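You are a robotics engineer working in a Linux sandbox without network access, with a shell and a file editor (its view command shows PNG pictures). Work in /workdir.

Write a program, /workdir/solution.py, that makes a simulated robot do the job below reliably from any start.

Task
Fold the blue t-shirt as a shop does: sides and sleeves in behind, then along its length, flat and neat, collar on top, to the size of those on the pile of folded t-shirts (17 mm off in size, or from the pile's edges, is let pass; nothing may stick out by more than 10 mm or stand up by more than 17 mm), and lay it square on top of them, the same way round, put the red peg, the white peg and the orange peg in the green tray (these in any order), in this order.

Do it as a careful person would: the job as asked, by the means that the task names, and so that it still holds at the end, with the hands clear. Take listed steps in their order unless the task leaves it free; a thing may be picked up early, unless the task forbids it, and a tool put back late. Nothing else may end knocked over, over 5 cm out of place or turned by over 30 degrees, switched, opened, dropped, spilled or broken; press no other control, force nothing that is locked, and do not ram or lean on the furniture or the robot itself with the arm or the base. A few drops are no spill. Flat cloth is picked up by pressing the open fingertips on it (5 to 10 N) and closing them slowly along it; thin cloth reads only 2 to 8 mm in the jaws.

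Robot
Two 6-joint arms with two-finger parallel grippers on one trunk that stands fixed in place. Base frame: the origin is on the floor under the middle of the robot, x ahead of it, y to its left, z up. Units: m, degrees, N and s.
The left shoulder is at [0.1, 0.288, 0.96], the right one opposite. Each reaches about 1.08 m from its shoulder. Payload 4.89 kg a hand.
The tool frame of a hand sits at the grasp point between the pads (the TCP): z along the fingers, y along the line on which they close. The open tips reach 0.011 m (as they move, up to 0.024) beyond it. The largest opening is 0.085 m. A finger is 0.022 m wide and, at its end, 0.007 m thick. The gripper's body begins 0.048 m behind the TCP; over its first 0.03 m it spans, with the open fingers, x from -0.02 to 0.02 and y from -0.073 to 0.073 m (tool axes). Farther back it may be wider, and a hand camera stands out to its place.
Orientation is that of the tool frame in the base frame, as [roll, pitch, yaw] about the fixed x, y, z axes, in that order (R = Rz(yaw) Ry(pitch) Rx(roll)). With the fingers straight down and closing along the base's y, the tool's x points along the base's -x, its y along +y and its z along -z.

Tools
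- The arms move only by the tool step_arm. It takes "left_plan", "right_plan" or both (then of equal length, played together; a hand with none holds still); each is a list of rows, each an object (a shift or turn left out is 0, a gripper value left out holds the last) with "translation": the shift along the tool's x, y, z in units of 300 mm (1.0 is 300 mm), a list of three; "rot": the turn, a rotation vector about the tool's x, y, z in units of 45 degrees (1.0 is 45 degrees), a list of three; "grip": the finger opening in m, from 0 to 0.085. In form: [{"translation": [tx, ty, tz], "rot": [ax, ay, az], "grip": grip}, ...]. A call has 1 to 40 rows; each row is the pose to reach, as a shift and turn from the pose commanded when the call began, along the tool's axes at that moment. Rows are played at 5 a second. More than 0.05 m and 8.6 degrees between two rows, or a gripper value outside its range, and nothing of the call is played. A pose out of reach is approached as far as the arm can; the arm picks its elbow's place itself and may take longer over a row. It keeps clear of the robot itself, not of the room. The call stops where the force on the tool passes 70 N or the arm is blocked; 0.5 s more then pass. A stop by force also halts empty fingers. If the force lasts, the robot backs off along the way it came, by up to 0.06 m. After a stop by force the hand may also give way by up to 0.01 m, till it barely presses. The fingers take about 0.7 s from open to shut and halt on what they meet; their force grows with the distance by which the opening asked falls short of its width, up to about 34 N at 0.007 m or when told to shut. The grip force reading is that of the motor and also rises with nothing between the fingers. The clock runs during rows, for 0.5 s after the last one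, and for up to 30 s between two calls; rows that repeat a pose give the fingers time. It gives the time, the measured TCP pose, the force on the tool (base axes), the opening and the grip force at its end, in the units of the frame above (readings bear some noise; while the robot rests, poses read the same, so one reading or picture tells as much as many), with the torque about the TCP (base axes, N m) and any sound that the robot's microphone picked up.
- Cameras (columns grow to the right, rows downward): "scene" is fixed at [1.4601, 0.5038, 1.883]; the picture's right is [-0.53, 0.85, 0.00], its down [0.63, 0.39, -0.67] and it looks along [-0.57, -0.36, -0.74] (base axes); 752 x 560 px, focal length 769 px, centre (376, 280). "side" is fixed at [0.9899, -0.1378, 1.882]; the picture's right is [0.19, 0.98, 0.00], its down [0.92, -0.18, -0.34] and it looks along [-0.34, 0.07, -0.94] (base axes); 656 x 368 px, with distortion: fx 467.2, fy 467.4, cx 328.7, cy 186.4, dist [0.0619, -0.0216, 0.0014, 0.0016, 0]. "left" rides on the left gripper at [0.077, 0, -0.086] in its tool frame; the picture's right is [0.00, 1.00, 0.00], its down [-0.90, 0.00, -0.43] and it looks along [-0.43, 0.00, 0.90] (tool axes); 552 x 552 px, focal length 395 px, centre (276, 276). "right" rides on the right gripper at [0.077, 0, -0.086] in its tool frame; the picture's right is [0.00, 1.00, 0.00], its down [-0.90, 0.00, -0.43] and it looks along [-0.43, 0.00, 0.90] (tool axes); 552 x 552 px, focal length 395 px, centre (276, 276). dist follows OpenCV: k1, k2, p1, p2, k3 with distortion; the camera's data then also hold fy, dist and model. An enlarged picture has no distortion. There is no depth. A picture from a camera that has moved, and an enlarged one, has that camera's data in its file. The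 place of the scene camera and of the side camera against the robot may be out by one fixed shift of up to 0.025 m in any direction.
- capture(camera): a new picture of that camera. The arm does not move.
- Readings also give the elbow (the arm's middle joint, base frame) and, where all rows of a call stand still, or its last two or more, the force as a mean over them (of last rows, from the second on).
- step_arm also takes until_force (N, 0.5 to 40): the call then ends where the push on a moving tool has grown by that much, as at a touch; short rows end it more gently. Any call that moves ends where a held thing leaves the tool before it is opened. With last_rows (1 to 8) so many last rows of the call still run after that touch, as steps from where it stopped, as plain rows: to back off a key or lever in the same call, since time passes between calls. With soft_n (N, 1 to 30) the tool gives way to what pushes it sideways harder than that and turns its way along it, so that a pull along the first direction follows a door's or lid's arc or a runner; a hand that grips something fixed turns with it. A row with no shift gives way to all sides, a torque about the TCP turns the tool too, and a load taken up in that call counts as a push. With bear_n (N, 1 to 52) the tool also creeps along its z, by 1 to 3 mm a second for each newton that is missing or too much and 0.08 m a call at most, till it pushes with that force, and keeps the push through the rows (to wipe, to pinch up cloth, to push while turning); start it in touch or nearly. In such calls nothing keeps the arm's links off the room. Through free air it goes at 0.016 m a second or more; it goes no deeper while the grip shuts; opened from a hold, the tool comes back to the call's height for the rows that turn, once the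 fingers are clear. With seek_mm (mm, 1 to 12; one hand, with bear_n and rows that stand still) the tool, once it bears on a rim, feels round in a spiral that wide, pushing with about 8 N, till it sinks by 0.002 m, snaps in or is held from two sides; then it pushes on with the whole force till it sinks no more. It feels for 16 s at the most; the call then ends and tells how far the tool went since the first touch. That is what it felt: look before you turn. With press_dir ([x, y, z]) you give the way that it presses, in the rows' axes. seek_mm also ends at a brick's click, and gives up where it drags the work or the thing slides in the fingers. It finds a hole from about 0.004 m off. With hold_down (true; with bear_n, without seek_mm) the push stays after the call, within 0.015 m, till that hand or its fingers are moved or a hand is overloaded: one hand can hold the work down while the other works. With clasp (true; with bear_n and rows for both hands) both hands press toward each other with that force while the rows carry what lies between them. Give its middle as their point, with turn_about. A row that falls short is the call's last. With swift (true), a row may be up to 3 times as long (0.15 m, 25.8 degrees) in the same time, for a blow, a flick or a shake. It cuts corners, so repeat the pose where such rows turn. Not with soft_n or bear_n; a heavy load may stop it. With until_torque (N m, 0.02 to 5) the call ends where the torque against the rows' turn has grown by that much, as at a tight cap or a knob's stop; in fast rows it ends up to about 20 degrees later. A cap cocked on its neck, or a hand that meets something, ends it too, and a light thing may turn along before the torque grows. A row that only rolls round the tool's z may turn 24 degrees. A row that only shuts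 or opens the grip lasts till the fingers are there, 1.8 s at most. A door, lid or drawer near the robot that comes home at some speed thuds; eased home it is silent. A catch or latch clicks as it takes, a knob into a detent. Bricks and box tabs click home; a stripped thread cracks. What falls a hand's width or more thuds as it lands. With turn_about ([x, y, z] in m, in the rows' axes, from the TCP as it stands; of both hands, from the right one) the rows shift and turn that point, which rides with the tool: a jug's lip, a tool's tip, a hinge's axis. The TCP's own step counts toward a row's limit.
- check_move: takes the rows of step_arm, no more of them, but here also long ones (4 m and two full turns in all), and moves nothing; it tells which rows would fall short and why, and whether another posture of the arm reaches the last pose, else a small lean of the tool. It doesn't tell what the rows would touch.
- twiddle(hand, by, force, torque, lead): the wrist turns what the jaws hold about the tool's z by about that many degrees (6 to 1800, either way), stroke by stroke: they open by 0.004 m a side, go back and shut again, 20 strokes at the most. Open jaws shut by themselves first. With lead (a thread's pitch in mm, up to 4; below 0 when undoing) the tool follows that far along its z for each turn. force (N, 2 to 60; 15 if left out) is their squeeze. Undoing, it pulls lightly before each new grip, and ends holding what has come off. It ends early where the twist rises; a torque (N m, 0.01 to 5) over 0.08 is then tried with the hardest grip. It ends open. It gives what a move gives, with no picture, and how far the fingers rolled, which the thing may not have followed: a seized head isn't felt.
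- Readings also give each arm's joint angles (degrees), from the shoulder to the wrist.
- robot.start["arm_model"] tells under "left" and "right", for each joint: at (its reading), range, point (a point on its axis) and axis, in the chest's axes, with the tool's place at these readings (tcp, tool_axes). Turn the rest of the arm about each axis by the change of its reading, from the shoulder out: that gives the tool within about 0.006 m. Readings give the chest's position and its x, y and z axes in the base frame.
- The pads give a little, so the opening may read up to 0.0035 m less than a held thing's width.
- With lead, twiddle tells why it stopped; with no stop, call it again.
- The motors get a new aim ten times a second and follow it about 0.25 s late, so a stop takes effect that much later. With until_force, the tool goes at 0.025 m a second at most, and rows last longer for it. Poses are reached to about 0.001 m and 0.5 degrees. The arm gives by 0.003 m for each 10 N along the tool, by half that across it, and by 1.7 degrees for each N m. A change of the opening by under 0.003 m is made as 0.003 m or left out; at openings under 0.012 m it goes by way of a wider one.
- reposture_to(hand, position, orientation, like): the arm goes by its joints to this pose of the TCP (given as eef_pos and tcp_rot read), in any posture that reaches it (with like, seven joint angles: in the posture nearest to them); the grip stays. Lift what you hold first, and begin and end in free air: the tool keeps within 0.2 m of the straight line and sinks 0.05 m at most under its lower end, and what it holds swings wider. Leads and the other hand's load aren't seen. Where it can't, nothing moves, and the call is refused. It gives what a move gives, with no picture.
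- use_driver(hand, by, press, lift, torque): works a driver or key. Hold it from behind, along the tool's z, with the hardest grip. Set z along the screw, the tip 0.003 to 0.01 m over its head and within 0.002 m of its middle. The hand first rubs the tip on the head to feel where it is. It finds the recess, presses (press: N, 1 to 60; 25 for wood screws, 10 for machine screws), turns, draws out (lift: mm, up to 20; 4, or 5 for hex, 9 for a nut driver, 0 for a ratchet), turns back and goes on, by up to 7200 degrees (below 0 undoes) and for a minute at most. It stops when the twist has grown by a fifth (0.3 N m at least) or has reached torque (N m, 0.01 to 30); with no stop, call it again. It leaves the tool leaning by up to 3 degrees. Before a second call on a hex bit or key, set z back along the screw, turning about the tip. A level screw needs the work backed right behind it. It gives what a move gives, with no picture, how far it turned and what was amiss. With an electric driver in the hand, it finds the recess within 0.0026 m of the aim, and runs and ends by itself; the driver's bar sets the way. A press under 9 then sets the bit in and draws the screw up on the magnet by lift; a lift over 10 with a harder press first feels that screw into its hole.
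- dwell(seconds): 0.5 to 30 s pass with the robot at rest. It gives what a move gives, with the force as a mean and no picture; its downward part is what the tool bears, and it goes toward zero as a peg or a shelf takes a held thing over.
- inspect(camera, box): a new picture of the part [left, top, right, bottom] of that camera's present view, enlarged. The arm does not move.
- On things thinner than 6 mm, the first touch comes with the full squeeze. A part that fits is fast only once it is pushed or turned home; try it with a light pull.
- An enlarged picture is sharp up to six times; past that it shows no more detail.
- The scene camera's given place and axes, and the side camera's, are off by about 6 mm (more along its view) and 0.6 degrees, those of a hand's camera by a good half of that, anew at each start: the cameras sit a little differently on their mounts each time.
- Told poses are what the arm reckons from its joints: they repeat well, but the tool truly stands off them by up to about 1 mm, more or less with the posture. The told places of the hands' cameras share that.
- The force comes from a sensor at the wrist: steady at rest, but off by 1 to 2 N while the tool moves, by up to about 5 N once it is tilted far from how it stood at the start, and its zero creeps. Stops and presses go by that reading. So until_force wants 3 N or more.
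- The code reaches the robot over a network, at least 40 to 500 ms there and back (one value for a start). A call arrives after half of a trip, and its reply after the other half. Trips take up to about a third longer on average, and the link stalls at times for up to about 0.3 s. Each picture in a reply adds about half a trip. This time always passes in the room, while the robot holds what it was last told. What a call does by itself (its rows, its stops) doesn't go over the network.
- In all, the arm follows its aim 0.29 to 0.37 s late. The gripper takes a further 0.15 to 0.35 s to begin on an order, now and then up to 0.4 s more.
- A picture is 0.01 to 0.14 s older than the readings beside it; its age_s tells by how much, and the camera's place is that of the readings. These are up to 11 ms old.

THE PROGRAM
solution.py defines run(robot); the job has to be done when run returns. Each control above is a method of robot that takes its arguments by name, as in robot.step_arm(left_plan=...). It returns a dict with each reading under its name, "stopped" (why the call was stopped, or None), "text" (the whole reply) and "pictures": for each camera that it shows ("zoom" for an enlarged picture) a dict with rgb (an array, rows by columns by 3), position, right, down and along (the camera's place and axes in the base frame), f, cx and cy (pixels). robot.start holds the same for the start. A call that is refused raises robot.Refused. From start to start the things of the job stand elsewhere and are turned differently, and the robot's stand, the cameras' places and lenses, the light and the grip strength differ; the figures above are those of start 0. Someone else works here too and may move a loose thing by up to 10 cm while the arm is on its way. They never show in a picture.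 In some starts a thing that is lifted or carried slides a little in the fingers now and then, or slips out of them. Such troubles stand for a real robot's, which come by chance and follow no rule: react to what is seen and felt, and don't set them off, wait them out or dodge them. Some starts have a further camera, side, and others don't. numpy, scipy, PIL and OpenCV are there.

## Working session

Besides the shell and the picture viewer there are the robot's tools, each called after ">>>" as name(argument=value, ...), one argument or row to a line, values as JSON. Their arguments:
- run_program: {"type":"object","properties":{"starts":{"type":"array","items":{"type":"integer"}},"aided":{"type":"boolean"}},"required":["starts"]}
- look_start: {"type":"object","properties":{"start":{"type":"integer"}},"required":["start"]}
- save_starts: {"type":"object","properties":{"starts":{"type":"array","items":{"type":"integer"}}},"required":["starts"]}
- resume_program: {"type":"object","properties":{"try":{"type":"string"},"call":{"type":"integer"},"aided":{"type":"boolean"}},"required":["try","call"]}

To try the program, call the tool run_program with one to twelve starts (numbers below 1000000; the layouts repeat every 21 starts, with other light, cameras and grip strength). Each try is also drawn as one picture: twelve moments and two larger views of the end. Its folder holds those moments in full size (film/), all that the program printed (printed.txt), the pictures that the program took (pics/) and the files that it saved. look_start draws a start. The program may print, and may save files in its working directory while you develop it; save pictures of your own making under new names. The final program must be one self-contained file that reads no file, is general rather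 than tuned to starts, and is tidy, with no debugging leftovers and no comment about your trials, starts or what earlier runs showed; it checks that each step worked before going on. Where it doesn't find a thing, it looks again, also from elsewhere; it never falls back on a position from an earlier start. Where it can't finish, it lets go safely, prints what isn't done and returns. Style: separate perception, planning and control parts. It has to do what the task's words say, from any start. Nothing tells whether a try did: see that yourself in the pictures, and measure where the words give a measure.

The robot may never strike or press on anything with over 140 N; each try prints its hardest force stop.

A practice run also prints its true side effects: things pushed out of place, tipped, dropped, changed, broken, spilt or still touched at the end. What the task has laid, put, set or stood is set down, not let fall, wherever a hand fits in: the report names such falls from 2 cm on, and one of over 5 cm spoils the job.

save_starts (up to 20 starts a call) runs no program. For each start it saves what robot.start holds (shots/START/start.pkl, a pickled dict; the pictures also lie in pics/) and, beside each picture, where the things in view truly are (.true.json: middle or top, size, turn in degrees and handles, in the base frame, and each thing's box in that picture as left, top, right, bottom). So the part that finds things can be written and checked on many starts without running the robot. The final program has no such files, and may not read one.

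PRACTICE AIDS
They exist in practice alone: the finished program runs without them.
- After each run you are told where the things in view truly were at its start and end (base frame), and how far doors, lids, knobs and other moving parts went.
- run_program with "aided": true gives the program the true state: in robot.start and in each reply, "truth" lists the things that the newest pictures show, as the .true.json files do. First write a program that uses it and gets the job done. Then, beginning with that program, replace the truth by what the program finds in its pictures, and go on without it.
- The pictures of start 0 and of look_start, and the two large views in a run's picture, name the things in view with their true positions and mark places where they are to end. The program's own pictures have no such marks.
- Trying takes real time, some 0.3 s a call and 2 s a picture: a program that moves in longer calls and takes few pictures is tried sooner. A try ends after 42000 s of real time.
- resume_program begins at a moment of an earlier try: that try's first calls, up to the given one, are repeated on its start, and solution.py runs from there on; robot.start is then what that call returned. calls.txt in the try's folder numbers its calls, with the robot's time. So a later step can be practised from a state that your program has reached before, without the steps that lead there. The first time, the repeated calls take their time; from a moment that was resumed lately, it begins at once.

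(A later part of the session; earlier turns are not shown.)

```bash
cd /workdir && cat src/f_shirt.py
```

```text
# ---------------------------------------------------------------------------
# The job: the t-shirt
# ---------------------------------------------------------------------------

FOLDED_WIDTH, FOLDED_LENGTH, STRIP_LENGTH = 0.177, 0.225, 0.43
FIRST_FOLD, PACKET_SIZE = 0.092, (0.184, 0.224)
CUFF_HOLD, CUFF_SHORT, CORNER_SHORT = np.array([-0.018, 0.0]), np.array([0.03, -0.018]), np.array([0.032, 0.0])
COLLAR_HOLD, COLLAR_GOAL = 0.042, 0.395
PULL = ((-0.125, 0.075, 10), (-0.05, 0.11, 15), (0.02, 0.09, 20), (0.06, 0.065, 25), (0.1, 0.03, 30))
ROUNDS, SLACK = 14, 0.014


class Handling:
    """The moves that take hold of the t-shirt, carry it and let it go."""

    def __init__(self, table):
        self.table, self.arms = table, table.arms
        self.z, self.edge = table.z, table.edge
        self.xy = table.basket.origin

    def holders(self):
        return [hand for hand in HANDS if self.arms.holds(hand)]

    def see(self, height=0.004, distance=0.58, hand=None):
        """The t-shirt where it was last, or wherever it is on the table."""
        table = self.table
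        for attempt in range(4):
            view = table.view(hand or nearer_hand(self.xy), self.xy, self.z + height, distance)
            plan = Plan([view], self.xy, self.z + height, 0.75 * distance, 0.002 if distance > 0.45 else 0.0015)
            cloth = Cloth(plan, table.top.gap(plan.xy) < 0.03)
            if plan.area(cloth.mask) > 0.008:
                if cloth.whole or attempt:
                    return cloth
                self.xy, distance = cloth.points.mean(0), max(distance, 0.5)
            else:
                plan = table.overview(table.balanced(table.scan(0.66 + 0.06 * attempt)))
                found = find_patch(plan, is_blue(plan.rgb) & (table.top.gap(plan.xy) < 0))
                self.xy, hand = self.xy if found is None else found, None
        raise Trouble("the t-shirt was not found")

    def pinch(self, poses, opening=0.04):
        """Presses the open fingertips on the cloth and closes them."""
        arms = self.arms
        self.table.send({hand: shifted(q, z=0.06) for hand, q in poses.items()}, dict.fromkeys(poses, opening))
        free = {hand: arms.force(hand)[2] for hand in poses}
        steps = dict.fromkeys(poses, 0.005 * arms.lower({hand: shifted(q, z=0.004) for hand, q in poses.items()}, 12))
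        for _ in range(8):
            arms.play({hand: [shifted(arms.q[hand], z=-step)] for hand, step in steps.items()})
            pressed = {hand: arms.force(hand)[2] - free[hand] for hand in poses}
            steps = {hand: 0.003 if force < 1.2 else (7 - force) * ARM_GIVE
                     for hand, force in pressed.items() if not 4.5 < force < 11}
            if not steps:
                break
        arms.grip(dict.fromkeys(poses, 0))
        if len(self.holders()) < len(poses):
            arms.lift(poses, 0.05, dict.fromkeys(poses, opening))
            raise Trouble("the t-shirt was not pinched")

    def carry(self, ways, pace=QUICK, rest=0):
        """Moves hands that hold the cloth."""
        arrived = self.arms.move(ways, pace, gentle=True, rest=rest)
        if not all(self.arms.holds(hand) for hand in ways):
            raise Trouble("the t-shirt slipped out of the fingers")
        if not arrived:
            raise Trouble(f"a move with the t-shirt was stopped: {self.arms.reply['stopped']}")

    def let_go(self, hands):
        """Opens the hands and draws them back and up."""
        arms = self.arms
        arms.play({hand: [shifted(arms.q[hand], z=0.004)] * 3 for hand in hands}, dict.fromkeys(hands, 0.028))
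        arms.move({hand: shifted(arms.q[hand], -0.05 * axes(arms.q[hand])[:2, 2], 0.03) for hand in hands}, STEADY)

    def smooth_off(self, onward, height, length=0.06, opening=0.025):
        """Lets go and strokes the freed edge flat, with the fingertips at that height."""
        arms = self.arms
        arms.play({hand: [shifted(arms.q[hand], z=0.003)] * 3 for hand in HANDS}, dict.fromkeys(HANDS, opening))
        ways = {}
        for hand in HANDS:
            q = arms.q[hand]
            lean = q[4:] - 0.7 * onward * (q[4:] @ onward)
            ways[hand] = [tips_at(q[:2] + way * onward, self.z + z, q[3], lean, opening)
                          for way, z in ((0.025, height), (length, height), (length + 0.01, height + 0.03))]
        arms.move(ways, SLOW)

    def put_down(self):
        """Lays down on the table whatever part of the t-shirt is held."""
        holders = sorted(self.holders(), key=lambda hand: self.arms.q[hand][2])
        if len(holders) == 2:
            self.let_go([holders.pop(0)])
        self.table.send({})
        for hand in holders:
            y, height = self.table.free_spot()[1], min(self.arms.q[hand][2], self.z + 0.3)
            self.arms.move({hand: [hang_pose(hand, [self.edge + 0.3, y, height]),
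                                   hang_pose(hand, [self.edge + 0.14, y, self.z + 0.06])]}, STEADY)
            self.let_go([hand])
            self.xy = np.array([self.edge + 0.2, y])


class Spreading(Handling):
    """The moves that bring the t-shirt to lie open along the table's near edge."""

    def __init__(self, table):
        super().__init__(table)
        self.wing = 1 if table.top.high()[1] > 0.47 else -1
        self.setbacks, self.bearings = 0, itertools.cycle((20, -20, 50, -50))

    def on_table(self, y, half):
        return np.clip(y, self.table.tray.high()[1] + half, self.table.top.high()[1] - half)

    def sheet_y(self, collar_side):
        """Where the open t-shirt is laid, so that both hands reach both of its ends."""
        return self.on_table(0.09 * self.wing - 0.02 * collar_side, 0.25)

    def diagonal_y(self, collar_side):
        return self.on_table(0.06 * collar_side, 0.29)

    def make_room(self):
        table = self.table
        table.park_pegs((min(self.diagonal_y(-1) - 0.28, self.sheet_y(1) - 0.24),
                         max(self.diagonal_y(1) + 0.28, self.sheet_y(-1) + 0.24)), self.wing)
        excess = table.pile.high()[1] - (self.sheet_y(1) - 0.25)
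        if excess > 0:
            table.move_pile(table.pile.moved([max(table.pile.origin[0], table.tray.high()[0] + 0.17),
                                              table.pile.origin[1] - excess - 0.02]))

    def basket_in_way(self):
        basket = self.table.basket
        return basket.low()[1] < self.diagonal_y(1) + 0.25 and basket.origin[0] < self.edge + 0.45

    def clear_basket(self):
        table = self.table
        y = table.basket.origin[1]
        y = min(y + 0.15, max(y, 0.35), table.top.high()[1] - 0.11)
        table.move_basket(table.basket.moved([min(self.edge + 0.565, 1.185), y], 0))

    def spread(self):
        """Takes the t-shirt one step nearer to lying open and face up; gives it once it does."""
        if self.holders():
            return self.hang_out(self.holders()[0], 0)
        self.arms.robot.tag = 'state'  #dev
        cloth = self.see()
        if self.table.basket.gap(cloth.points.mean(0)) < 0.03:
            self.take_from_basket()
        elif self.basket_in_way():
            self.clear_basket()
        elif self.setbacks < 2 and (holds := cloth.far_side()):
            if cloth.is_open() and cloth.shows_print():
                return cloth
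            self.lay_by_side(cloth, holds, 0.33, 0.39)
        else:
            holder = self.take_tip(cloth)
            self.hang_out(holder, SIDE[holder])
        return None

    def take_from_basket(self):
        """Lifts the t-shirt out and passes it to the right hand by its lowest tip, which is a corner of the hem."""
        arms, hand = self.arms, "left"
        for depth in (0.057, 0.04, 0.025):
            self.arms.robot.tag = 'basket'  #dev
            middle = self.see(0.05, 0.42, hand).points.mean(0)
            grasp = within_reach(hand, hang_pose(hand, np.r_[middle, self.z + depth], 22))
            self.table.send({hand: shifted(grasp, z=0.07)}, {hand: 0.04})
            arms.lower({hand: grasp})
            arms.grip({hand: 0})
            arms.lift([hand], 0.1)
            if arms.holds(hand):
                break
        self.carry({hand: hang_pose(hand, np.r_[middle - [0.04, 0], self.z + 0.48])})
        self.catch_lowest(hand, 0.38)
        self.carry(swing(arms.q[hand][:3], arms.q["right"][:3], hand, [self.edge + 0.17, -0.02, self.z + 0.5], 120))
        self.let_go([hand])
        self.hang_out("right", 1)

    def take_tip(self, cloth):
        """Lifts the t-shirt by the farthest tip that a hand reaches; gives the hand."""
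        first = next(self.bearings)
        for direction in (first, -first, 90, -90, 180):
            end, inward = cloth.tip(unit(direction))
            point = end + 0.016 * unit(inward)
            hand = nearer_hand(point)
            if norm(point - SHOULDER[hand][:2]) < 1.01 and self.table.basket.gap(point) > 0.05:
                self.pinch({hand: pinch_pose(hand, point, self.z, inward + 90, outward(hand, point), 0.04)})
                self.carry({hand: hang_pose(hand, np.r_[point - 0.05 * unit(direction), self.z + 0.3])})
                return hand
        raise Trouble("no tip of the t-shirt is within reach")

    def hang_out(self, holder, collar_side):
        """Takes the lowest tip of the hanging t-shirt, too, and lays it down between the two hands."""
        self.table.send({})
        if self.basket_in_way() and holder == "right":
            y = min(self.table.basket.origin[1] - 0.4, -0.1)
            self.carry({holder: hang_pose(holder, [self.edge + 0.14, y, self.z + 0.63])})
            self.clear_basket()
            self.table.send({})
        self.catch_lowest(holder, 0.5)
        y = self.diagonal_y(collar_side)
        self.carry(swing(self.arms.q[holder][:3], self.arms.q[OTHER[holder]][:3], holder,
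                         [self.edge + 0.22, y, self.z + 0.4], 90))
        half = self.stretch(0.16) - 0.004
        snap(self.arms, 'dhang')  #dev
        self.lay(y, half, 0.29, False)

    def catch_lowest(self, holder, length):
        """Lets the t-shirt hang from one hand and takes its lowest tip with the other."""
        arms, hand = self.arms, OTHER[holder]
        axis = np.array([self.edge + 0.14, np.clip(self.diagonal_y(0), -0.04, 0.06)])
        self.xy, top, aim = axis + [0.06, 0], self.z + 0.13 + length, np.r_[axis, self.z + 0.13]
        unseen = misses = 0
        arms.robot.tag = 'hang'  #dev
        while unseen + 2 * misses < 10:
            self.carry({holder: hang_pose(holder, np.r_[axis, top])}, rest=3)
            views = []
            for turn in ((42, -5), (-10, 35), (55, 12))[unseen % 3]:
                arms.move({hand: side_look_pose(hand, aim, turn)}, grip={hand: OPEN}, rest=2)
                views.append(arms.look(hand))
            found = lowest_point(views)
            log('   lowest', found)  #dev
            if found is None or not 0.08 < found[0][2] - self.z < 0.21:
                unseen += 1
                top += aim[2] - found[0][2] if found else -0.08 * (unseen % 3 == 2)
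                aim[:2] = (axis + found[0][:2]) / 2 if found else aim[:2]
                continue
            grasp = catch_pose(hand, *found, misses)
            before = shifted(grasp, -0.09 * unit(grasp[3]))
            if arms.move({hand: before}, grip={hand: 0.05 + 0.02 * (misses > 0)}) and arms.move({hand: grasp}, SLOW):
                arms.grip({hand: 0})
                if arms.holds(hand) and (arms.opening(hand) > 0.0019 or misses > 2):
                    return
            arms.grip({hand: 0.05})
            arms.move({hand: before}, STEADY)
            misses += 1
        self.put_down()
        raise Trouble("the lowest tip of the t-shirt was not caught")

    def stretch(self, most):
        """Draws the hands apart till the cloth is taut; gives half their distance."""
        arms = self.arms
        arms.move({hand: shifted(arms.q[hand], [0, SIDE[hand] * most / 2]) for hand in HANDS}, CREEP, until_force=3)
        log('   span', norm(arms.q["left"][:3] - arms.q["right"][:3]))  #dev
        return norm(arms.q["left"][:3] - arms.q["right"][:3]) / 2

    def lay(self, y, half, drop, edgewise):
        """Lays the hanging sheet down towards the robot and lets go."""
        end = self.edge + (0.045 if edgewise else 0.065)
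        leans = np.linspace(30, 38, 7) if edgewise else np.linspace(45, 20, 7)
        stations = [pair(end + z + 0.015, y, self.z + z, half, lean, edgewise)
                    for z, lean in zip(np.linspace(drop, 0.04, 6), leans)]
        self.xy = np.array([self.edge + 0.2, y])
        self.carry({hand: shifted(q, [0.005, 0], 0.03) for hand, q in stations[0].items()}, rest=2)
        self.carry(through(*stations, pair(end, y, self.z + 0.016, half, leans[-1], edgewise)), (0.06, 15))
        self.let_go(HANDS)

    def lay_by_side(self, cloth, holds, span, drop):
        """Lifts the t-shirt by two places along its far side and lays it down on its other face."""
        y = self.sheet_y(cloth.collar_side())
        self.pinch({hand: pinch_pose(hand, point, self.z, cloth.frame.angle + 90, 70 * SIDE[hand], 0.04)
                    for hand, point in by_side(holds).items()})
        lifted = {hand: shifted(self.arms.q[hand], [-0.03, -SIDE[hand] * 0.005], 0.15) for hand in HANDS}
        self.carry(through(lifted, pair(self.edge + 0.2, y, self.z + drop + 0.06, span / 2, 30, True)))
        half = self.stretch(0.1) - 0.003
        snap(self.arms, 'sidehang')  #dev
        self.lay(y, half, drop, True)


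class Folding(Spreading):
    """The folds, each of which gives the t-shirt as it then lies, and the move onto the pile."""

    def fold_first_side(self, cloth):
        """Lifts the face-up t-shirt by the far fold line and lays it face down, the flap on top."""
        corner = cloth.hem_corner()
        holds = cloth.frame.place([[FIRST_FOLD, 0.04], corner - [Cut.HEM[0] - FIRST_FOLD, 0.016]])
        self.lay_by_side(cloth, holds, corner[1] - 0.07, 0.33)
        self.arms.robot.tag = 'one'  #dev
        cloth = self.see(distance=0.52)
        if cloth.fit(SPREAD) < 0.5 or not cloth.is_open() or cloth.shows_print():
            raise Trouble("the t-shirt did not land flat")
        near = cloth.side(-1, np.linspace(0.06, 0.38, 5))
        log('   near', near, 'corner', cloth.hem_corner())  #dev
        if np.abs(near + FIRST_FOLD).max() > 0.016:
            raise Trouble("the first side is not folded straight")
        return cloth

    def fold_second_side(self, cloth):
        """Turns the far side over by its cuff and its hem corner."""
        frame, downs = cloth.frame, np.linspace(0.06, 0.38, 5)
        near = np.polyfit(downs, cloth.side(-1, downs), 1)
        holds = [(cloth.hem_corner() - [0.012, 0.022], CORNER_SHORT),
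                 (frame.local(cloth.tip(frame.across)[0]) + CUFF_HOLD, CUFF_SHORT)]
        log('   cuff', holds[1][0])  #dev
        poses, ways = {}, {}
        for hand, (point, short) in zip(HANDS, holds[::-cloth.collar_side()]):
            q = poses[hand] = pinch_pose(hand, frame.place(point), self.z, frame.angle + 90, 70 * SIDE[hand], 0.035)
            end = [2 * (np.polyval(near, point[1]) + FOLDED_WIDTH) - point[0], point[1]] + short
            yaw = 90 * SIDE[hand] + np.clip(wrap(2 * frame.angle - q[3] - 90, 180), -35, 35)
            ways[hand] = arc(q, frame.place(end), self.z + 0.02, yaw, 40 * frame.across)
        self.pinch(poses, 0.035)
        self.carry(ways, STEADY)
        self.smooth_off(-frame.across, 0.01)
        self.arms.robot.tag = 'strip'  #dev
        return self.see_folded(Box(frame.place([0, Cut.HEM[1] / 2]), frame.angle, [FOLDED_WIDTH, STRIP_LENGTH]), 0.008)

    def see_folded(self, box, height):
        """The folded t-shirt, which should lie about in that box; Trouble if it has another shape."""
        self.xy = box.origin
        cloth = self.see(height, 0.27 + 0.4 * box.size[1])
        if cloth.fit_folded(box.angle) > SLACK or np.abs(cloth.frame.size - box.size).max() > SLACK:
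            raise Trouble("the t-shirt is not folded to size")
        return cloth

    def end_poses(self, cloth, down, height, opening, far):
        """A near and a far hand on the corners of one end of the folded t-shirt."""
        box = cloth.frame
        level = np.clip(down, 0.06 - box.size[1] / 2, box.size[1] / 2 - 0.02)
        corners = box.place([[cloth.side(sign, [level])[0] - sign * 0.025, down] for sign in (1, -1)])
        inner, outer = sorted(corners, key=lambda point: point[0])
        q = pinch_pose(far, outer, self.z + height, box.angle, 0, opening)
        return {far: q, OTHER[far]: pinch_pose(OTHER[far], inner, self.z + height, box.angle, 0, opening,
                                               SPLAY + int(norm(q[4:])), 20)}

    def fold_length(self, cloth):
        """Brings the collar over to the hem, which leaves the front on top."""
        box, far = cloth.frame, "left" if self.wing > 0 else "right"
        poses = self.end_poses(cloth, COLLAR_HOLD - box.size[1] / 2, 0.001, 0.045, far)
        self.pinch(poses, 0.045)
        self.carry(in_line({hand: arc(q, q[:2] + (COLLAR_GOAL - COLLAR_HOLD) * box.down, self.z + 0.03, q[3],
                                      (hand != far) * SPLAY * unit(q[3]) - 35 * box.down)
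                            for hand, q in poses.items()}, far), *COLLAR_PACE)
        self.smooth_off(box.down, 0.018, 0.07)
        self.arms.robot.tag = 'front'  #dev
        return self.see_folded(Box(box.place([0, 0.095]), box.angle + 180, PACKET_SIZE), 0.014)

    def humps(self, box, z):
        """The highest place on the folded t-shirt, its height above z, and by how much it stands out."""
        hand = nearer_hand(box.origin)
        q, views = look_pose(hand, [*box.origin, z + 0.02], 0.36, 0), []
        for aside in (-0.05, 0.05):
            self.table.send({hand: shifted(q, [-0.02, aside])}, {hand: OPEN})
            self.arms.robot.tag = 'st'  #dev
            views.append(self.arms.look(hand))
        places, heights = relief(views, Box(box.place([0, 0.006]), box.angle, box.size - [0.008, 0.035]), z)
        top = np.percentile(heights, 99.5)
        places = places[heights >= top]
        log('   relief', np.percentile(heights, [10, 50, 90, 99.5, 100]))  #dev
        return places[np.argmin(np.linalg.norm(places - np.median(places, 0), axis=1))], top, top - np.median(heights)

    def flatten(self, box, z, most):
        """Pats down what stands up."""
        for _ in range(4):
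            place, _, rise = self.humps(box, z)
            if rise < most:
                return
            log('   pat', box.local(place))  #dev
            hand = nearer_hand(place)
            q = pinch_pose(hand, place, z + 0.006, 90, 0, 0.02)
            self.table.send({hand: shifted(q, z=0.05)}, {hand: 0.02})
            self.arms.move({hand: q}, SLOW)
            self.arms.play({hand: [self.arms.q[hand]] * 8}, bear_n=10)
            self.arms.lift([hand], 0.05)

    def beside_pile(self, cloth):
        """Brings the folded t-shirt and the pile end to end, the same way round, where both hands reach them."""
        table = self.table
        y = max(table.tray.high()[1] + 0.295, -0.05)
        goal = cloth.frame.moved([self.edge + 0.13, y + FOLDED_LENGTH / 2], 270)
        self.arms.robot.tag = 'packet'  #dev
        for _ in range(3):
            if norm(cloth.frame.origin - goal.origin) < 0.01 and abs(wrap(cloth.frame.angle - goal.angle)) < 4:
                break
            table.drag([cloth.frame, goal], 0.012, 4)
            cloth = self.see_folded(goal, 0.014)
        self.flatten(cloth.frame, self.z, 0.0105)
        table.move_pile(table.pile.moved(cloth.frame.place([0, FOLDED_LENGTH / 2 + 0.15]), cloth.frame.angle))
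        self.arms.robot.tag = 'packet'  #dev
        return self.see_folded(cloth.frame, 0.014)

    def pull_onto_pile(self, cloth):
        """Takes the folded t-shirt by its fold and draws it onto the pile, lifted enough to leave that in place."""
        box, pile = cloth.frame, self.table.pile
        far = nearer_hand(pile.place([0, -0.02]))
        poses = self.end_poses(cloth, box.size[1] / 2 - 0.012, 0.002, 0.05, far)
        stations = [{hand: pose(pile.place([box.local(q[:2])[0], down]), self.z + PILE_HEIGHT + z,
                                q[3] + wrap(pile.angle - box.angle), q[4:] - lean * pile.down)
                     for hand, q in poses.items()} for down, z, lean in PULL]
        self.pinch(poses, 0.05)
        lifted = {hand: shifted(self.arms.q[hand], z=0.06) for hand in HANDS}
        self.carry(in_line(through(lifted, *stations), far), (0.03, 6))
        self.table.topped = True
        self.smooth_off(pile.down, PILE_HEIGHT + 0.02, 0.04)

    def check_stack(self):
        pile = self.table.pile
        self.flatten(pile, self.z + PILE_HEIGHT, 0.015)
        self.arms.robot.tag = 'pile'  #dev
        box = self.see_folded(pile, PILE_HEIGHT + 0.014).frame
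        log('   off', pile.local(box.origin), wrap(box.angle - pile.angle))  #dev
        if np.abs(pile.local(box.corners()) - pile.local(pile.corners())).max() > 0.017:
            raise Trouble("the t-shirt does not lie square on the pile")

    def fold(self):
        """Folds the t-shirt and lays it on the pile, going back as far as needed where a step fails."""
        self.make_room()
        for _ in range(ROUNDS):
            try:
                cloth = self.spread()
                if cloth:
                    packet = self.fold_length(self.fold_second_side(self.fold_first_side(cloth)))
                    break
                self.setbacks = 0
            except Trouble as trouble:
                log('TROUBLE', trouble)  #dev
                snap(self.arms, 'trouble')  #dev
                self.setbacks += 1
                if len(self.holders()) == 2:
                    self.put_down()
        else:
            raise Trouble("the t-shirt could not be folded")
        self.pull_onto_pile(self.beside_pile(packet))
        self.check_stack()


COLLAR_PACE = (STEADY,)
```

```bash
cd /workdir && cat dev/z_dev.py dev/lay.py dev/res.py dev/x8.py
```

```text
import time, json
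np.set_printoptions(precision=3,suppress=True,linewidth=200)
_log=None
def log(*a):
    global _log
    if _log is None: _log=open('log.txt','w')
    print(*a,file=_log,flush=True)
class Spy:
    """logs calls and saves pictures (development only)"""
    def __init__(s,r):
        s.r=r; s.start=r.start; s.n=0; s.t0=time.time(); s.clock=r.start['clock']; s.Refused=r.Refused; s.tag='v'
        s.truth={t['name']:t for t in r.start.get('truth',[])}
    def step_arm(s,**kw):
        t=time.time(); r=s.r.step_arm(**kw); s.n+=1
        txt=''
        for h in HANDS:
            if h+'_plan' in kw:
                n=len(kw[h+'_plan']); M=Rotation.from_euler("xyz",r[h+"_tcp_rot"],degrees=True).as_matrix(); q=pose_from_axes(r[h+'_eef_pos']+PAD_END*M[:,2],M,0)
                if norm(q[:3]-rest_pose(h)[:3])>0.01: txt+=f" | {h[0]} {q[:3]} {np.round(q[3:]).astype(int)} F{np.round(r[h+'_wrist_force'],1)} w{r[h+'_gripper_width']}"
        log(f"#{s.n} t{r['clock']:.0f}+{r['clock']-s.clock:.1f} {n}r R{time.time()-s.t0:.0f}{txt} {(r['stopped'] or '')[:110]} {r.get('sound') or ''}")
        s.clock=r['clock']; return r
    def capture(s,camera):
        r=s.r.capture(camera=camera); s.n+=1
        s.truth.update({t['name']:t for t in r.get('truth',[])})
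        t={t['name']:t for t in r.get('truth',[])}.get('blue t-shirt'); p=r['pictures'][camera]
        log(f'#{s.n} PIC',camera,s.tag,*(('own',t['own_corners'],'neck',t['neck'],'top',t['top_z']) if t and s.tag[:3] not in ('the','sca') else ()))
        name=f'v{s.n:03d}_{s.tag}'
        cv2.imwrite(name+'.png',p['rgb'][...,::-1])
        json.dump({k:np.asarray(v).tolist() for k,v in p.items() if k!='rgb'}|{'truth':t,'all':r.get('truth'),'gains':np.asarray(s.arms.gains.get(camera,1.0)).tolist()},open(name+'.json','w'))
        return r
    def __getattr__(s,k): return getattr(s.r,k)
def snap(a,tag,cam='scene'):
    a.robot.tag=tag; a.robot.capture(cam)
def spied(robot):
    s=Spy(robot); s.arms=Arms(s); return s.arms
def true(a,*names):
    log('   TRUE',*[(n,a.robot.truth[n]['centre'],a.robot.truth[n]['yaw']) for n in names if n in a.robot.truth])
PEGS={0: [0.733, 0.391], 1: [0.669, 0.201], 2: [0.734, 0.434], 3: [0.719, 0.449], 4: [0.693, 0.719], 5: [0.692, 0.247], 6: [0.654, 0.245], 7: [0.707, 0.324], 8: [0.651, 0.222], 9: [0.675, 0.413], 10: [0.681, 0.488], 11: [0.715, 0.6], 12: [0.742, 0.236], 13: [0.694, 0.081], 14: [0.676, 0.232], 15: [0.697, 0.258], 16: [0.667, 0.075], 17: [0.654, 0.402], 18: [0.645, 0.436], 19: [0.671, 0.146]}
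def layout(a):
    c=np.array(a.robot.truth['red peg']['centre'][:2]); return min(PEGS,key=lambda i:np.linalg.norm(c-PEGS[i]))


class DevTable(Table):
    def __init__(s, arms, pile=None):
        s.arms, s.z, s.edge, s.topped = arms, 0.7402, 0.58, False
        arms.gains = {'right': np.array([1.054, 1, 0.890]), 'left': np.array([1.058, 1, 0.830])}
        s.top = Box([0.93, -0.3025], 90, [0.7, 1.325])
        s.tray = Box([0.68, -0.69], -90, TRAY_SIZE)
        s.pile_home = Box([0.919, -0.686], 151, PILE_SIZE); s.pile = pile or s.pile_home
        s.basket = Box([1.121, 0.239], 0, BASKET_SIZE); s.basket_home = Box([0.907, 0.124], -4, BASKET_SIZE)
        s.pegs = {c: Box([0.652, y], 0, PEG_SIZE) for c, y in (('red', -0.492), ('white', -0.442), ('orange', -0.391))}

SC = {'position': None}
def zoom(a, tag, xy, half=0.2, cam='scene', z=0.77):
    s = a.robot
    if cam not in SC:
        SC[cam] = s.r.capture(camera=cam)['pictures'][cam]; s.n += 1
    p = SC[cam]; loc = np.array([p['right'], p['down'], p['along']]) @ (np.r_[xy[:2], z] - p['position'])
    c = np.array([p['cx'], p['cy']]) + p['f'] * loc[:2] / loc[2]; r = p['f'] * half / loc[2]
    H, W = p['rgb'].shape[:2]
    box = [int(max(c[0] - r, 0)), int(max(c[1] - 0.8 * r, 0)), int(min(c[0] + r, W - 1)), int(min(c[1] + 0.8 * r, H - 1))]
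    rep = s.r.inspect(camera=cam, box=box); s.n += 1
    t = {t['name']: t for t in rep.get('truth', [])}.get('blue t-shirt')
    log(f'#{s.n} ZOOM', tag, t and {k: t[k] for k in t if k != 'name'}); log('   PILE', [(x['centre'], x['yaw']) for x in rep.get('truth', []) if x['name'].startswith('folded')])
    im = rep['pictures']['zoom']['rgb']
    cv2.imwrite(f'z{s.n:03d}_{tag}.png', (255 * (im[..., ::-1] / 255.) ** 0.7).astype(np.uint8))

def oblique(sh, tag, xy, z, hand, turn=0, dist=0.3, lean=50):
    a = sh.arms; away = outward(hand, xy) + turn
    q = pose((0, 0), 0, away, lean * unit(away))
    pitch = np.radians(90 - lean - 25.5 + 14)
    q[:3] = np.r_[xy[:2], z] - np.r_[dist * np.cos(pitch) * unit(away), -dist * np.sin(pitch)] - axes(q) @ CAMERA_PLACE
    q[2] = max(q[2], sh.z + 0.1)
    sh.table.send({hand: q}, {hand: OPEN}); a.robot.tag = tag; a.look(hand)

def begin(robot, pile=None):
    a = spied(robot); t = DevTable(a, pile); sh = Folding(t)
    return a, t, sh

def stereo(sh, tag, xy, z, hand='right'):
    a = sh.arms
    q = look_pose(hand, [*xy, z], 0.3, 0)
    for dy in (-0.05, 0.05):
        sh.table.send({hand: shifted(q, [0, dy])}, {hand: OPEN}); a.robot.tag = tag; a.look(hand)

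def pat(sh, hand, p, closing, z, force=8, opening=0.04):
    a, t = sh.arms, sh.table
    q = pinch_pose(hand, p, z, closing, outward(hand, p), opening)
    t.send({hand: shifted(q, z=0.05)}, {hand: opening})
    a.lower({hand: shifted(q, z=-0.01)}, force); a.lift([hand], 0.05)

_run = run
_stack = Folding.check_stack
def check_stack(s):
    s.table.send({}); zoom(s.arms, 'on', s.table.pile.origin, z=0.8); true(s.arms, 'folded red t-shirt', 'folded white t-shirt')
    try: _stack(s)
    finally: oblique(s, 'obl', s.table.pile.origin, 0.8, 'right')
Folding.check_stack = check_stack
_spied = spied
def spied(robot):
    global CUFF_HOLD, COLLAR_PACE, SLACK
    a = _spied(robot)
    try: n = layout(a)
    except KeyError: n = int(abs(robot.start['left_eef_pos'][0]) * 1e4)
    k = [0, 1, 3, 4, 5, 9, 11, 12, 13, 14, 17, 19].index(n) if n in [0, 1, 3, 4, 5, 9, 11, 12, 13, 14, 17, 19] else n
    CUFF_HOLD = np.array([[-0.018, 0], [-0.03, 0.022], [-0.042, 0.04]][k % 3]); COLLAR_PACE = [(STEADY,), (QUICK,)][k // 3 % 2]
    SLACK = 0.02
    log('VARIANT', n, CUFF_HOLD, COLLAR_PACE)
    return a
```

```bash
cd /workdir && cat dev/t_first.py dev/t_state.py dev/tl.py; cat dev/fake3.py; ls runs | tail -30
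```

```text
"""t_first.py dirs: the state before the first fold with the pinch points, and after"""
exec(open('/workdir/dev/t_state.py').read().split("def one")[0])
import re
def one(d):
    fs=sorted(glob.glob(d+'/v*.png')); k=[i for i,f in enumerate(fs) if f.endswith('_one.png')][-1]
    f=[x for x in fs[:k] if x.endswith('state.png')][-1]
    p=load(f); v=View(p,np.array(p.get('gains',1.0))); c=np.array(p['truth']['centre'][:2])
    plan=Plan([v],c,0.744,0.26,0.0011); cl=Cloth(plan,True); cl.far_side(); corner=cl.hem_corner()
    holds=cl.frame.place([[0.092,0.04],corner-[Cut.HEM[0]-0.092,0.016]])
    lines=[(cl.frame.place(SPREAD[:,:2]),(255,255,255)),(cl.frame.place([[0,k] for k in np.arange(0,.42,.004)]),(0,255,0))]+[([p+k*cl.frame.across for k in np.arange(-.02,.02,.001)],(0,0,255)) for p in holds]
    return show(plan,lines,f[9:])
from multiprocessing import Pool
tile('/workdir/tmp/a.png',Pool(2).map(one,sys.argv[1:]),4)
"""t_state.py cols files: states with the decision"""
exec(open('/workdir/dev/tl.py').read())
LOG=[]
def log(*a): LOG.append(a)
def cloth_of(f):
    p=load(f); v=View(p,np.array(p.get('gains',1.0))); t=p.get('truth'); c=v.on_plane(v.centre,0.745)
    if t and norm(np.array(t['centre'][:2])-c)<0.25: c=np.array(t['centre'][:2])
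    plan=Plan([v],c,0.744,0.3,0.002); return Cloth(plan,True),t
def one(f):
    cl,t=cloth_of(f); plan=cl.plan; lines=[]; lab=f.split('/')[-2].replace('start','')[1:]+' '+f.split('/')[-1][1:4]; LOG.clear()
    h=cl.far_side(); nf=sum('fit' in l[0] for l in LOG); sd=[l[1:] for l in LOG if 'side' in l[0]]
    if h:
        lab+=f' {"SSTTBB"[nf-1]}'; lines=[(cl.frame.place([SPREAD,TOP,BOTTOM][(nf-1)//2][:,:2]),(255,255,255))]
        lines+=[([p+k*cl.frame.across for k in np.arange(-.02,.02,.002)],(0,0,255)) for p in h]
    im=show(plan,lines,lab)
    cv2.putText(im,' '.join(str(l[4]) for l in LOG if 'fit' in l[0]),(3,im.shape[0]-5),0,0.4,(255,255,255),1)
    for k,s in enumerate(sd): cv2.putText(im,' '.join(map(str,s)),(3,28+13*k),0,0.4,(0,0,0),1)
    if t:
        for k,q in enumerate(t['own_corners']+[t['neck']]):
            r,cc=im.shape[0]-(np.array(q[:2])-plan.corner)/plan.step; cv2.putText(im,'0123n'[k],(int(cc)-4,int(r)+4),0,0.45,(0,255,255),1)
    return im
if __name__=='__main__':
    from multiprocessing import Pool
    tile('/workdir/tmp/a.png',Pool(2).map(one,sys.argv[2:]),int(sys.argv[1]))
import sys,json,time,glob,os
for _f in sorted(glob.glob('/workdir/src/[a-c]*.py')): exec(compile(open(_f).read(),_f,'exec'))
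np.set_printoptions(precision=3,suppress=True,linewidth=200)
def load(f):
    p=json.load(open(f[:-4]+'.json')); p['rgb']=cv2.imread(f)[...,::-1].copy(); return p
def show(plan,lines=(),label='',pts=()):
    o=plan.rgb.astype('f4'); o=np.clip(255*(o/max(1,np.percentile(o.max(-1),90))*0.85)**0.85,0,255).astype('u1')[...,::-1].copy()
    o[~plan.seen]//=2
    for L,c in lines:
        for p in L:
            r,cc=(p-plan.corner)/plan.step; cv2.circle(o,(int(round(cc)),int(round(r))),0,c,-1)
    for p in pts:
        r,cc=(np.array(p[:2])-plan.corner)/plan.step; cv2.drawMarker(o,(int(round(cc)),int(round(r))),(0,0,255),0,7,1)
    o=o[::-1,::-1].copy(); cv2.putText(o,label,(3,13),0,0.42,(0,0,0),3);cv2.putText(o,label,(3,13),0,0.42,(0,255,255),1); return o
def tile(out,ims,cols):
    H=max(i.shape[0] for i in ims);W=max(i.shape[1] for i in ims)
    ims=[cv2.copyMakeBorder(i,0,H-i.shape[0],0,W-i.shape[1],0) for i in ims]
    while len(ims)%cols: ims.append(np.zeros_like(ims[0]))
    cv2.imwrite(out,np.vstack([np.hstack(ims[r:r+cols]) for r in range(0,len(ims),cols)]))
"""dry run of the whole chain with ideal perception: fake3.py "[layouts]" collar_side"""
exec(open('/workdir/dev/fake.py').read())
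import glob,traceback,time
CS=int(sys.argv[2]) if len(sys.argv)>2 else 1
def truth(n): return json.load(open(glob.glob(f'/workdir/runs/01[45]_start{n}')[0]+'/all.json'))
ST={}
def fake_table(T):
    def init(s,arms):
        s.arms,s.z=arms,0.74; tx,ty=T['peg dish']['top'][:2]
        s.pile_home=s.basket_home=None; s.topped=False
        s.top=Box([tx+0.25,ty+0.3875],90,[0.7,1.325]); s.edge=tx-0.1
        yaw=lambda n:T[n].get('yaw',T[n].get('yaw_deg',0))
        s.tray=Box([tx,ty],90,TRAY_SIZE)
        s.pegs={c:Box(T[c+' peg']['centre'],yaw(c+' peg'),PEG_SIZE) for c in PEG_PLACES}
        s.basket=Box(T['wicker basket']['centre'],wrap(yaw('wicker basket'),180),BASKET_SIZE)
        s.pile=Box(T['folded red t-shirt']['centre'],(yaw('folded red t-shirt')+270)%360,PILE_SIZE)
        print('  pile',s.pile.origin,s.pile.angle,'basket',s.basket.origin,s.basket.angle,'tray',tx,ty); ST.update(k=0,t=s)
    Table.__init__=init
    def locate(s,name,xy,finder,height,distance=0.42,hand=None):
        s.view(hand or s.free_hand(xy),xy,s.z+height,distance)
        return s.pile if 'pile' in name else s.basket if 'basket' in name else s.tray if name=='tray' else s.pegs[name.split()[0]]
    Table.locate=locate
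def drawn(xy,poly,z=0.745,half=0.45):
    plan=Plan([],xy,z,half); plan.seen[:]=True; plan.rgb[:]=(160,120,70)
    cv2.fillPoly(plan.rgb,[np.round((np.array(poly)-plan.corner)/plan.step)[:,::-1].astype('i4')],(40,90,200)); return Cloth(plan,True)
def folded_half(w,l): return [(0,0.013),(0.052,0),(w/2,0.016),(w/2,l),(0,l)]
G['relief']=lambda v,b,z:(b.place([[0.05,0.05],[0,0],[0,0.01]]),np.array([0.05,0.02,0.02]))
def full(half): return [np.array(p) for p in half]+[np.array(p)*[-1,1] for p in half[::-1]]
def see(s,height=0.004,distance=0.58,hand=None):
    xy=s.xy; s.table.view(hand or nearer_hand(xy),xy,s.z+height,distance); t=s.arms.robot.tag; e=s.edge
    if t=='state': ST['k']+=1; t=['basket','d2','down','up'][min(ST['k'],4)-1]
    if t=='basket': return drawn(xy,xy+np.array([[.1,.1],[.1,-.1],[-.1,-.1],[-.1,.1]]))
    if t=='d2':
        best=None
        for side in (1,-1):
            for ang in range(0,360):
                f=Frame((0,0),ang,side); a,b=f.place(Cut.CUFF_TOP*[-1,1]),f.place(Cut.HEM)
                if abs(a[0]-b[0])<0.01 and f.place(Cut.CUFF_TOP)[0]>a[0] and (a[1]-b[1])*CS>0: best=Frame(np.array([e+0.065,xy[1]])-(a+b)/2,ang,side)
        return drawn(xy,best.place([Cut.CUFF_TOP*[-1,1],Cut.SHOULDER*[-1,1],Cut.COLLAR*[-1,1]]+Cut.HALF[:7]+[(0,0.3)]))
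    F=lambda x:Frame([e+x,s.sheet_y(CS)+0.21*CS],-90*CS,CS)
    if t in('up','down'):
        c=drawn(xy,F(0.18).place(Cut.HALF+[(-0.14,0.42),(-0.14,0.045),Cut.COLLAR*[-1,1]])); c.shows_print=lambda:t=='up'; return c
    if t=='one': return drawn(xy,F(0.125).place(Cut.HALF+[(-0.092,0.42),(-0.092,0.02),Cut.COLLAR*[-1,1]]))
    if t=='strip': return drawn(xy,F(0.125).place(full(folded_half(0.18,0.43))))
    ang=s.table.pile.angle if s.table.topped else 90*CS if t=='front' else 270
    return drawn(xy,Frame(np.array(xy)-0.111*unit(ang),ang).place(full(folded_half(0.184,0.222))))
Handling.see=see
G['lowest_point']=lambda v:(np.r_[ST['t'].edge+0.14,0.0,0.87],np.array([0.01,0.02]))
G['snap']=lambda *a:None
G['true']=lambda *a:None
_log0=G['log']
def lg(*a):
    if any(k in str(a[0]) for k in('pinch off','stage','push','TROUBLE','NOT')): print(*a)
    _log0(*a)
G['log']=lg
_T=G['Trouble'].__init__
def ti(s,*a):
    print('   at',[f.name for f in traceback.extract_stack()[-6:-1]]); _T(s,*a)
G['Trouble'].__init__=ti
def capture(s,camera):
    s.n+=1; return {'pictures':{camera:s.r.start['pictures'][camera]}}
Spy.capture=capture
_step=Fake.step_arm
def step(s,**kw):
    st=_step(s,**kw)
    for h in HANDS:
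        if h+'_plan' in kw and kw[h+'_plan'][-1].get('grip')==0.012: st[h+'_gripper_width']=0.015
    return st
Fake.step_arm=step
_pp=G['parking_spot']
def pp(*a):
    r=_pp(*a); print('   park',r.origin,end=''); return r
G['parking_spot']=pp
for n in eval(sys.argv[1]):
    print('layout',n); T=truth(n); fake_table(T); f=Fake(0); G['layout']=lambda a:n; G['_log']=None; t0=time.time()
    try: G['run'](f)
    except Exception: traceback.print_exc(limit=-3)
    print('  clock',round(f.state['clock']),'calls',f.n,'cpu',round(time.time()-t0))
019_start25
019_start27
019_start28
019_start29
019_start30
019_start31
019_start32
019_start34
019_start37
019_start39
020_start29
021_start29
022_start29
023_start29
024_start29
025_start29
026_start29
027_start29
028_start42
028_start43
028_start45
028_start46
028_start47
028_start51
028_start53
028_start54
028_start55
028_start56
028_start59
028_start61
```

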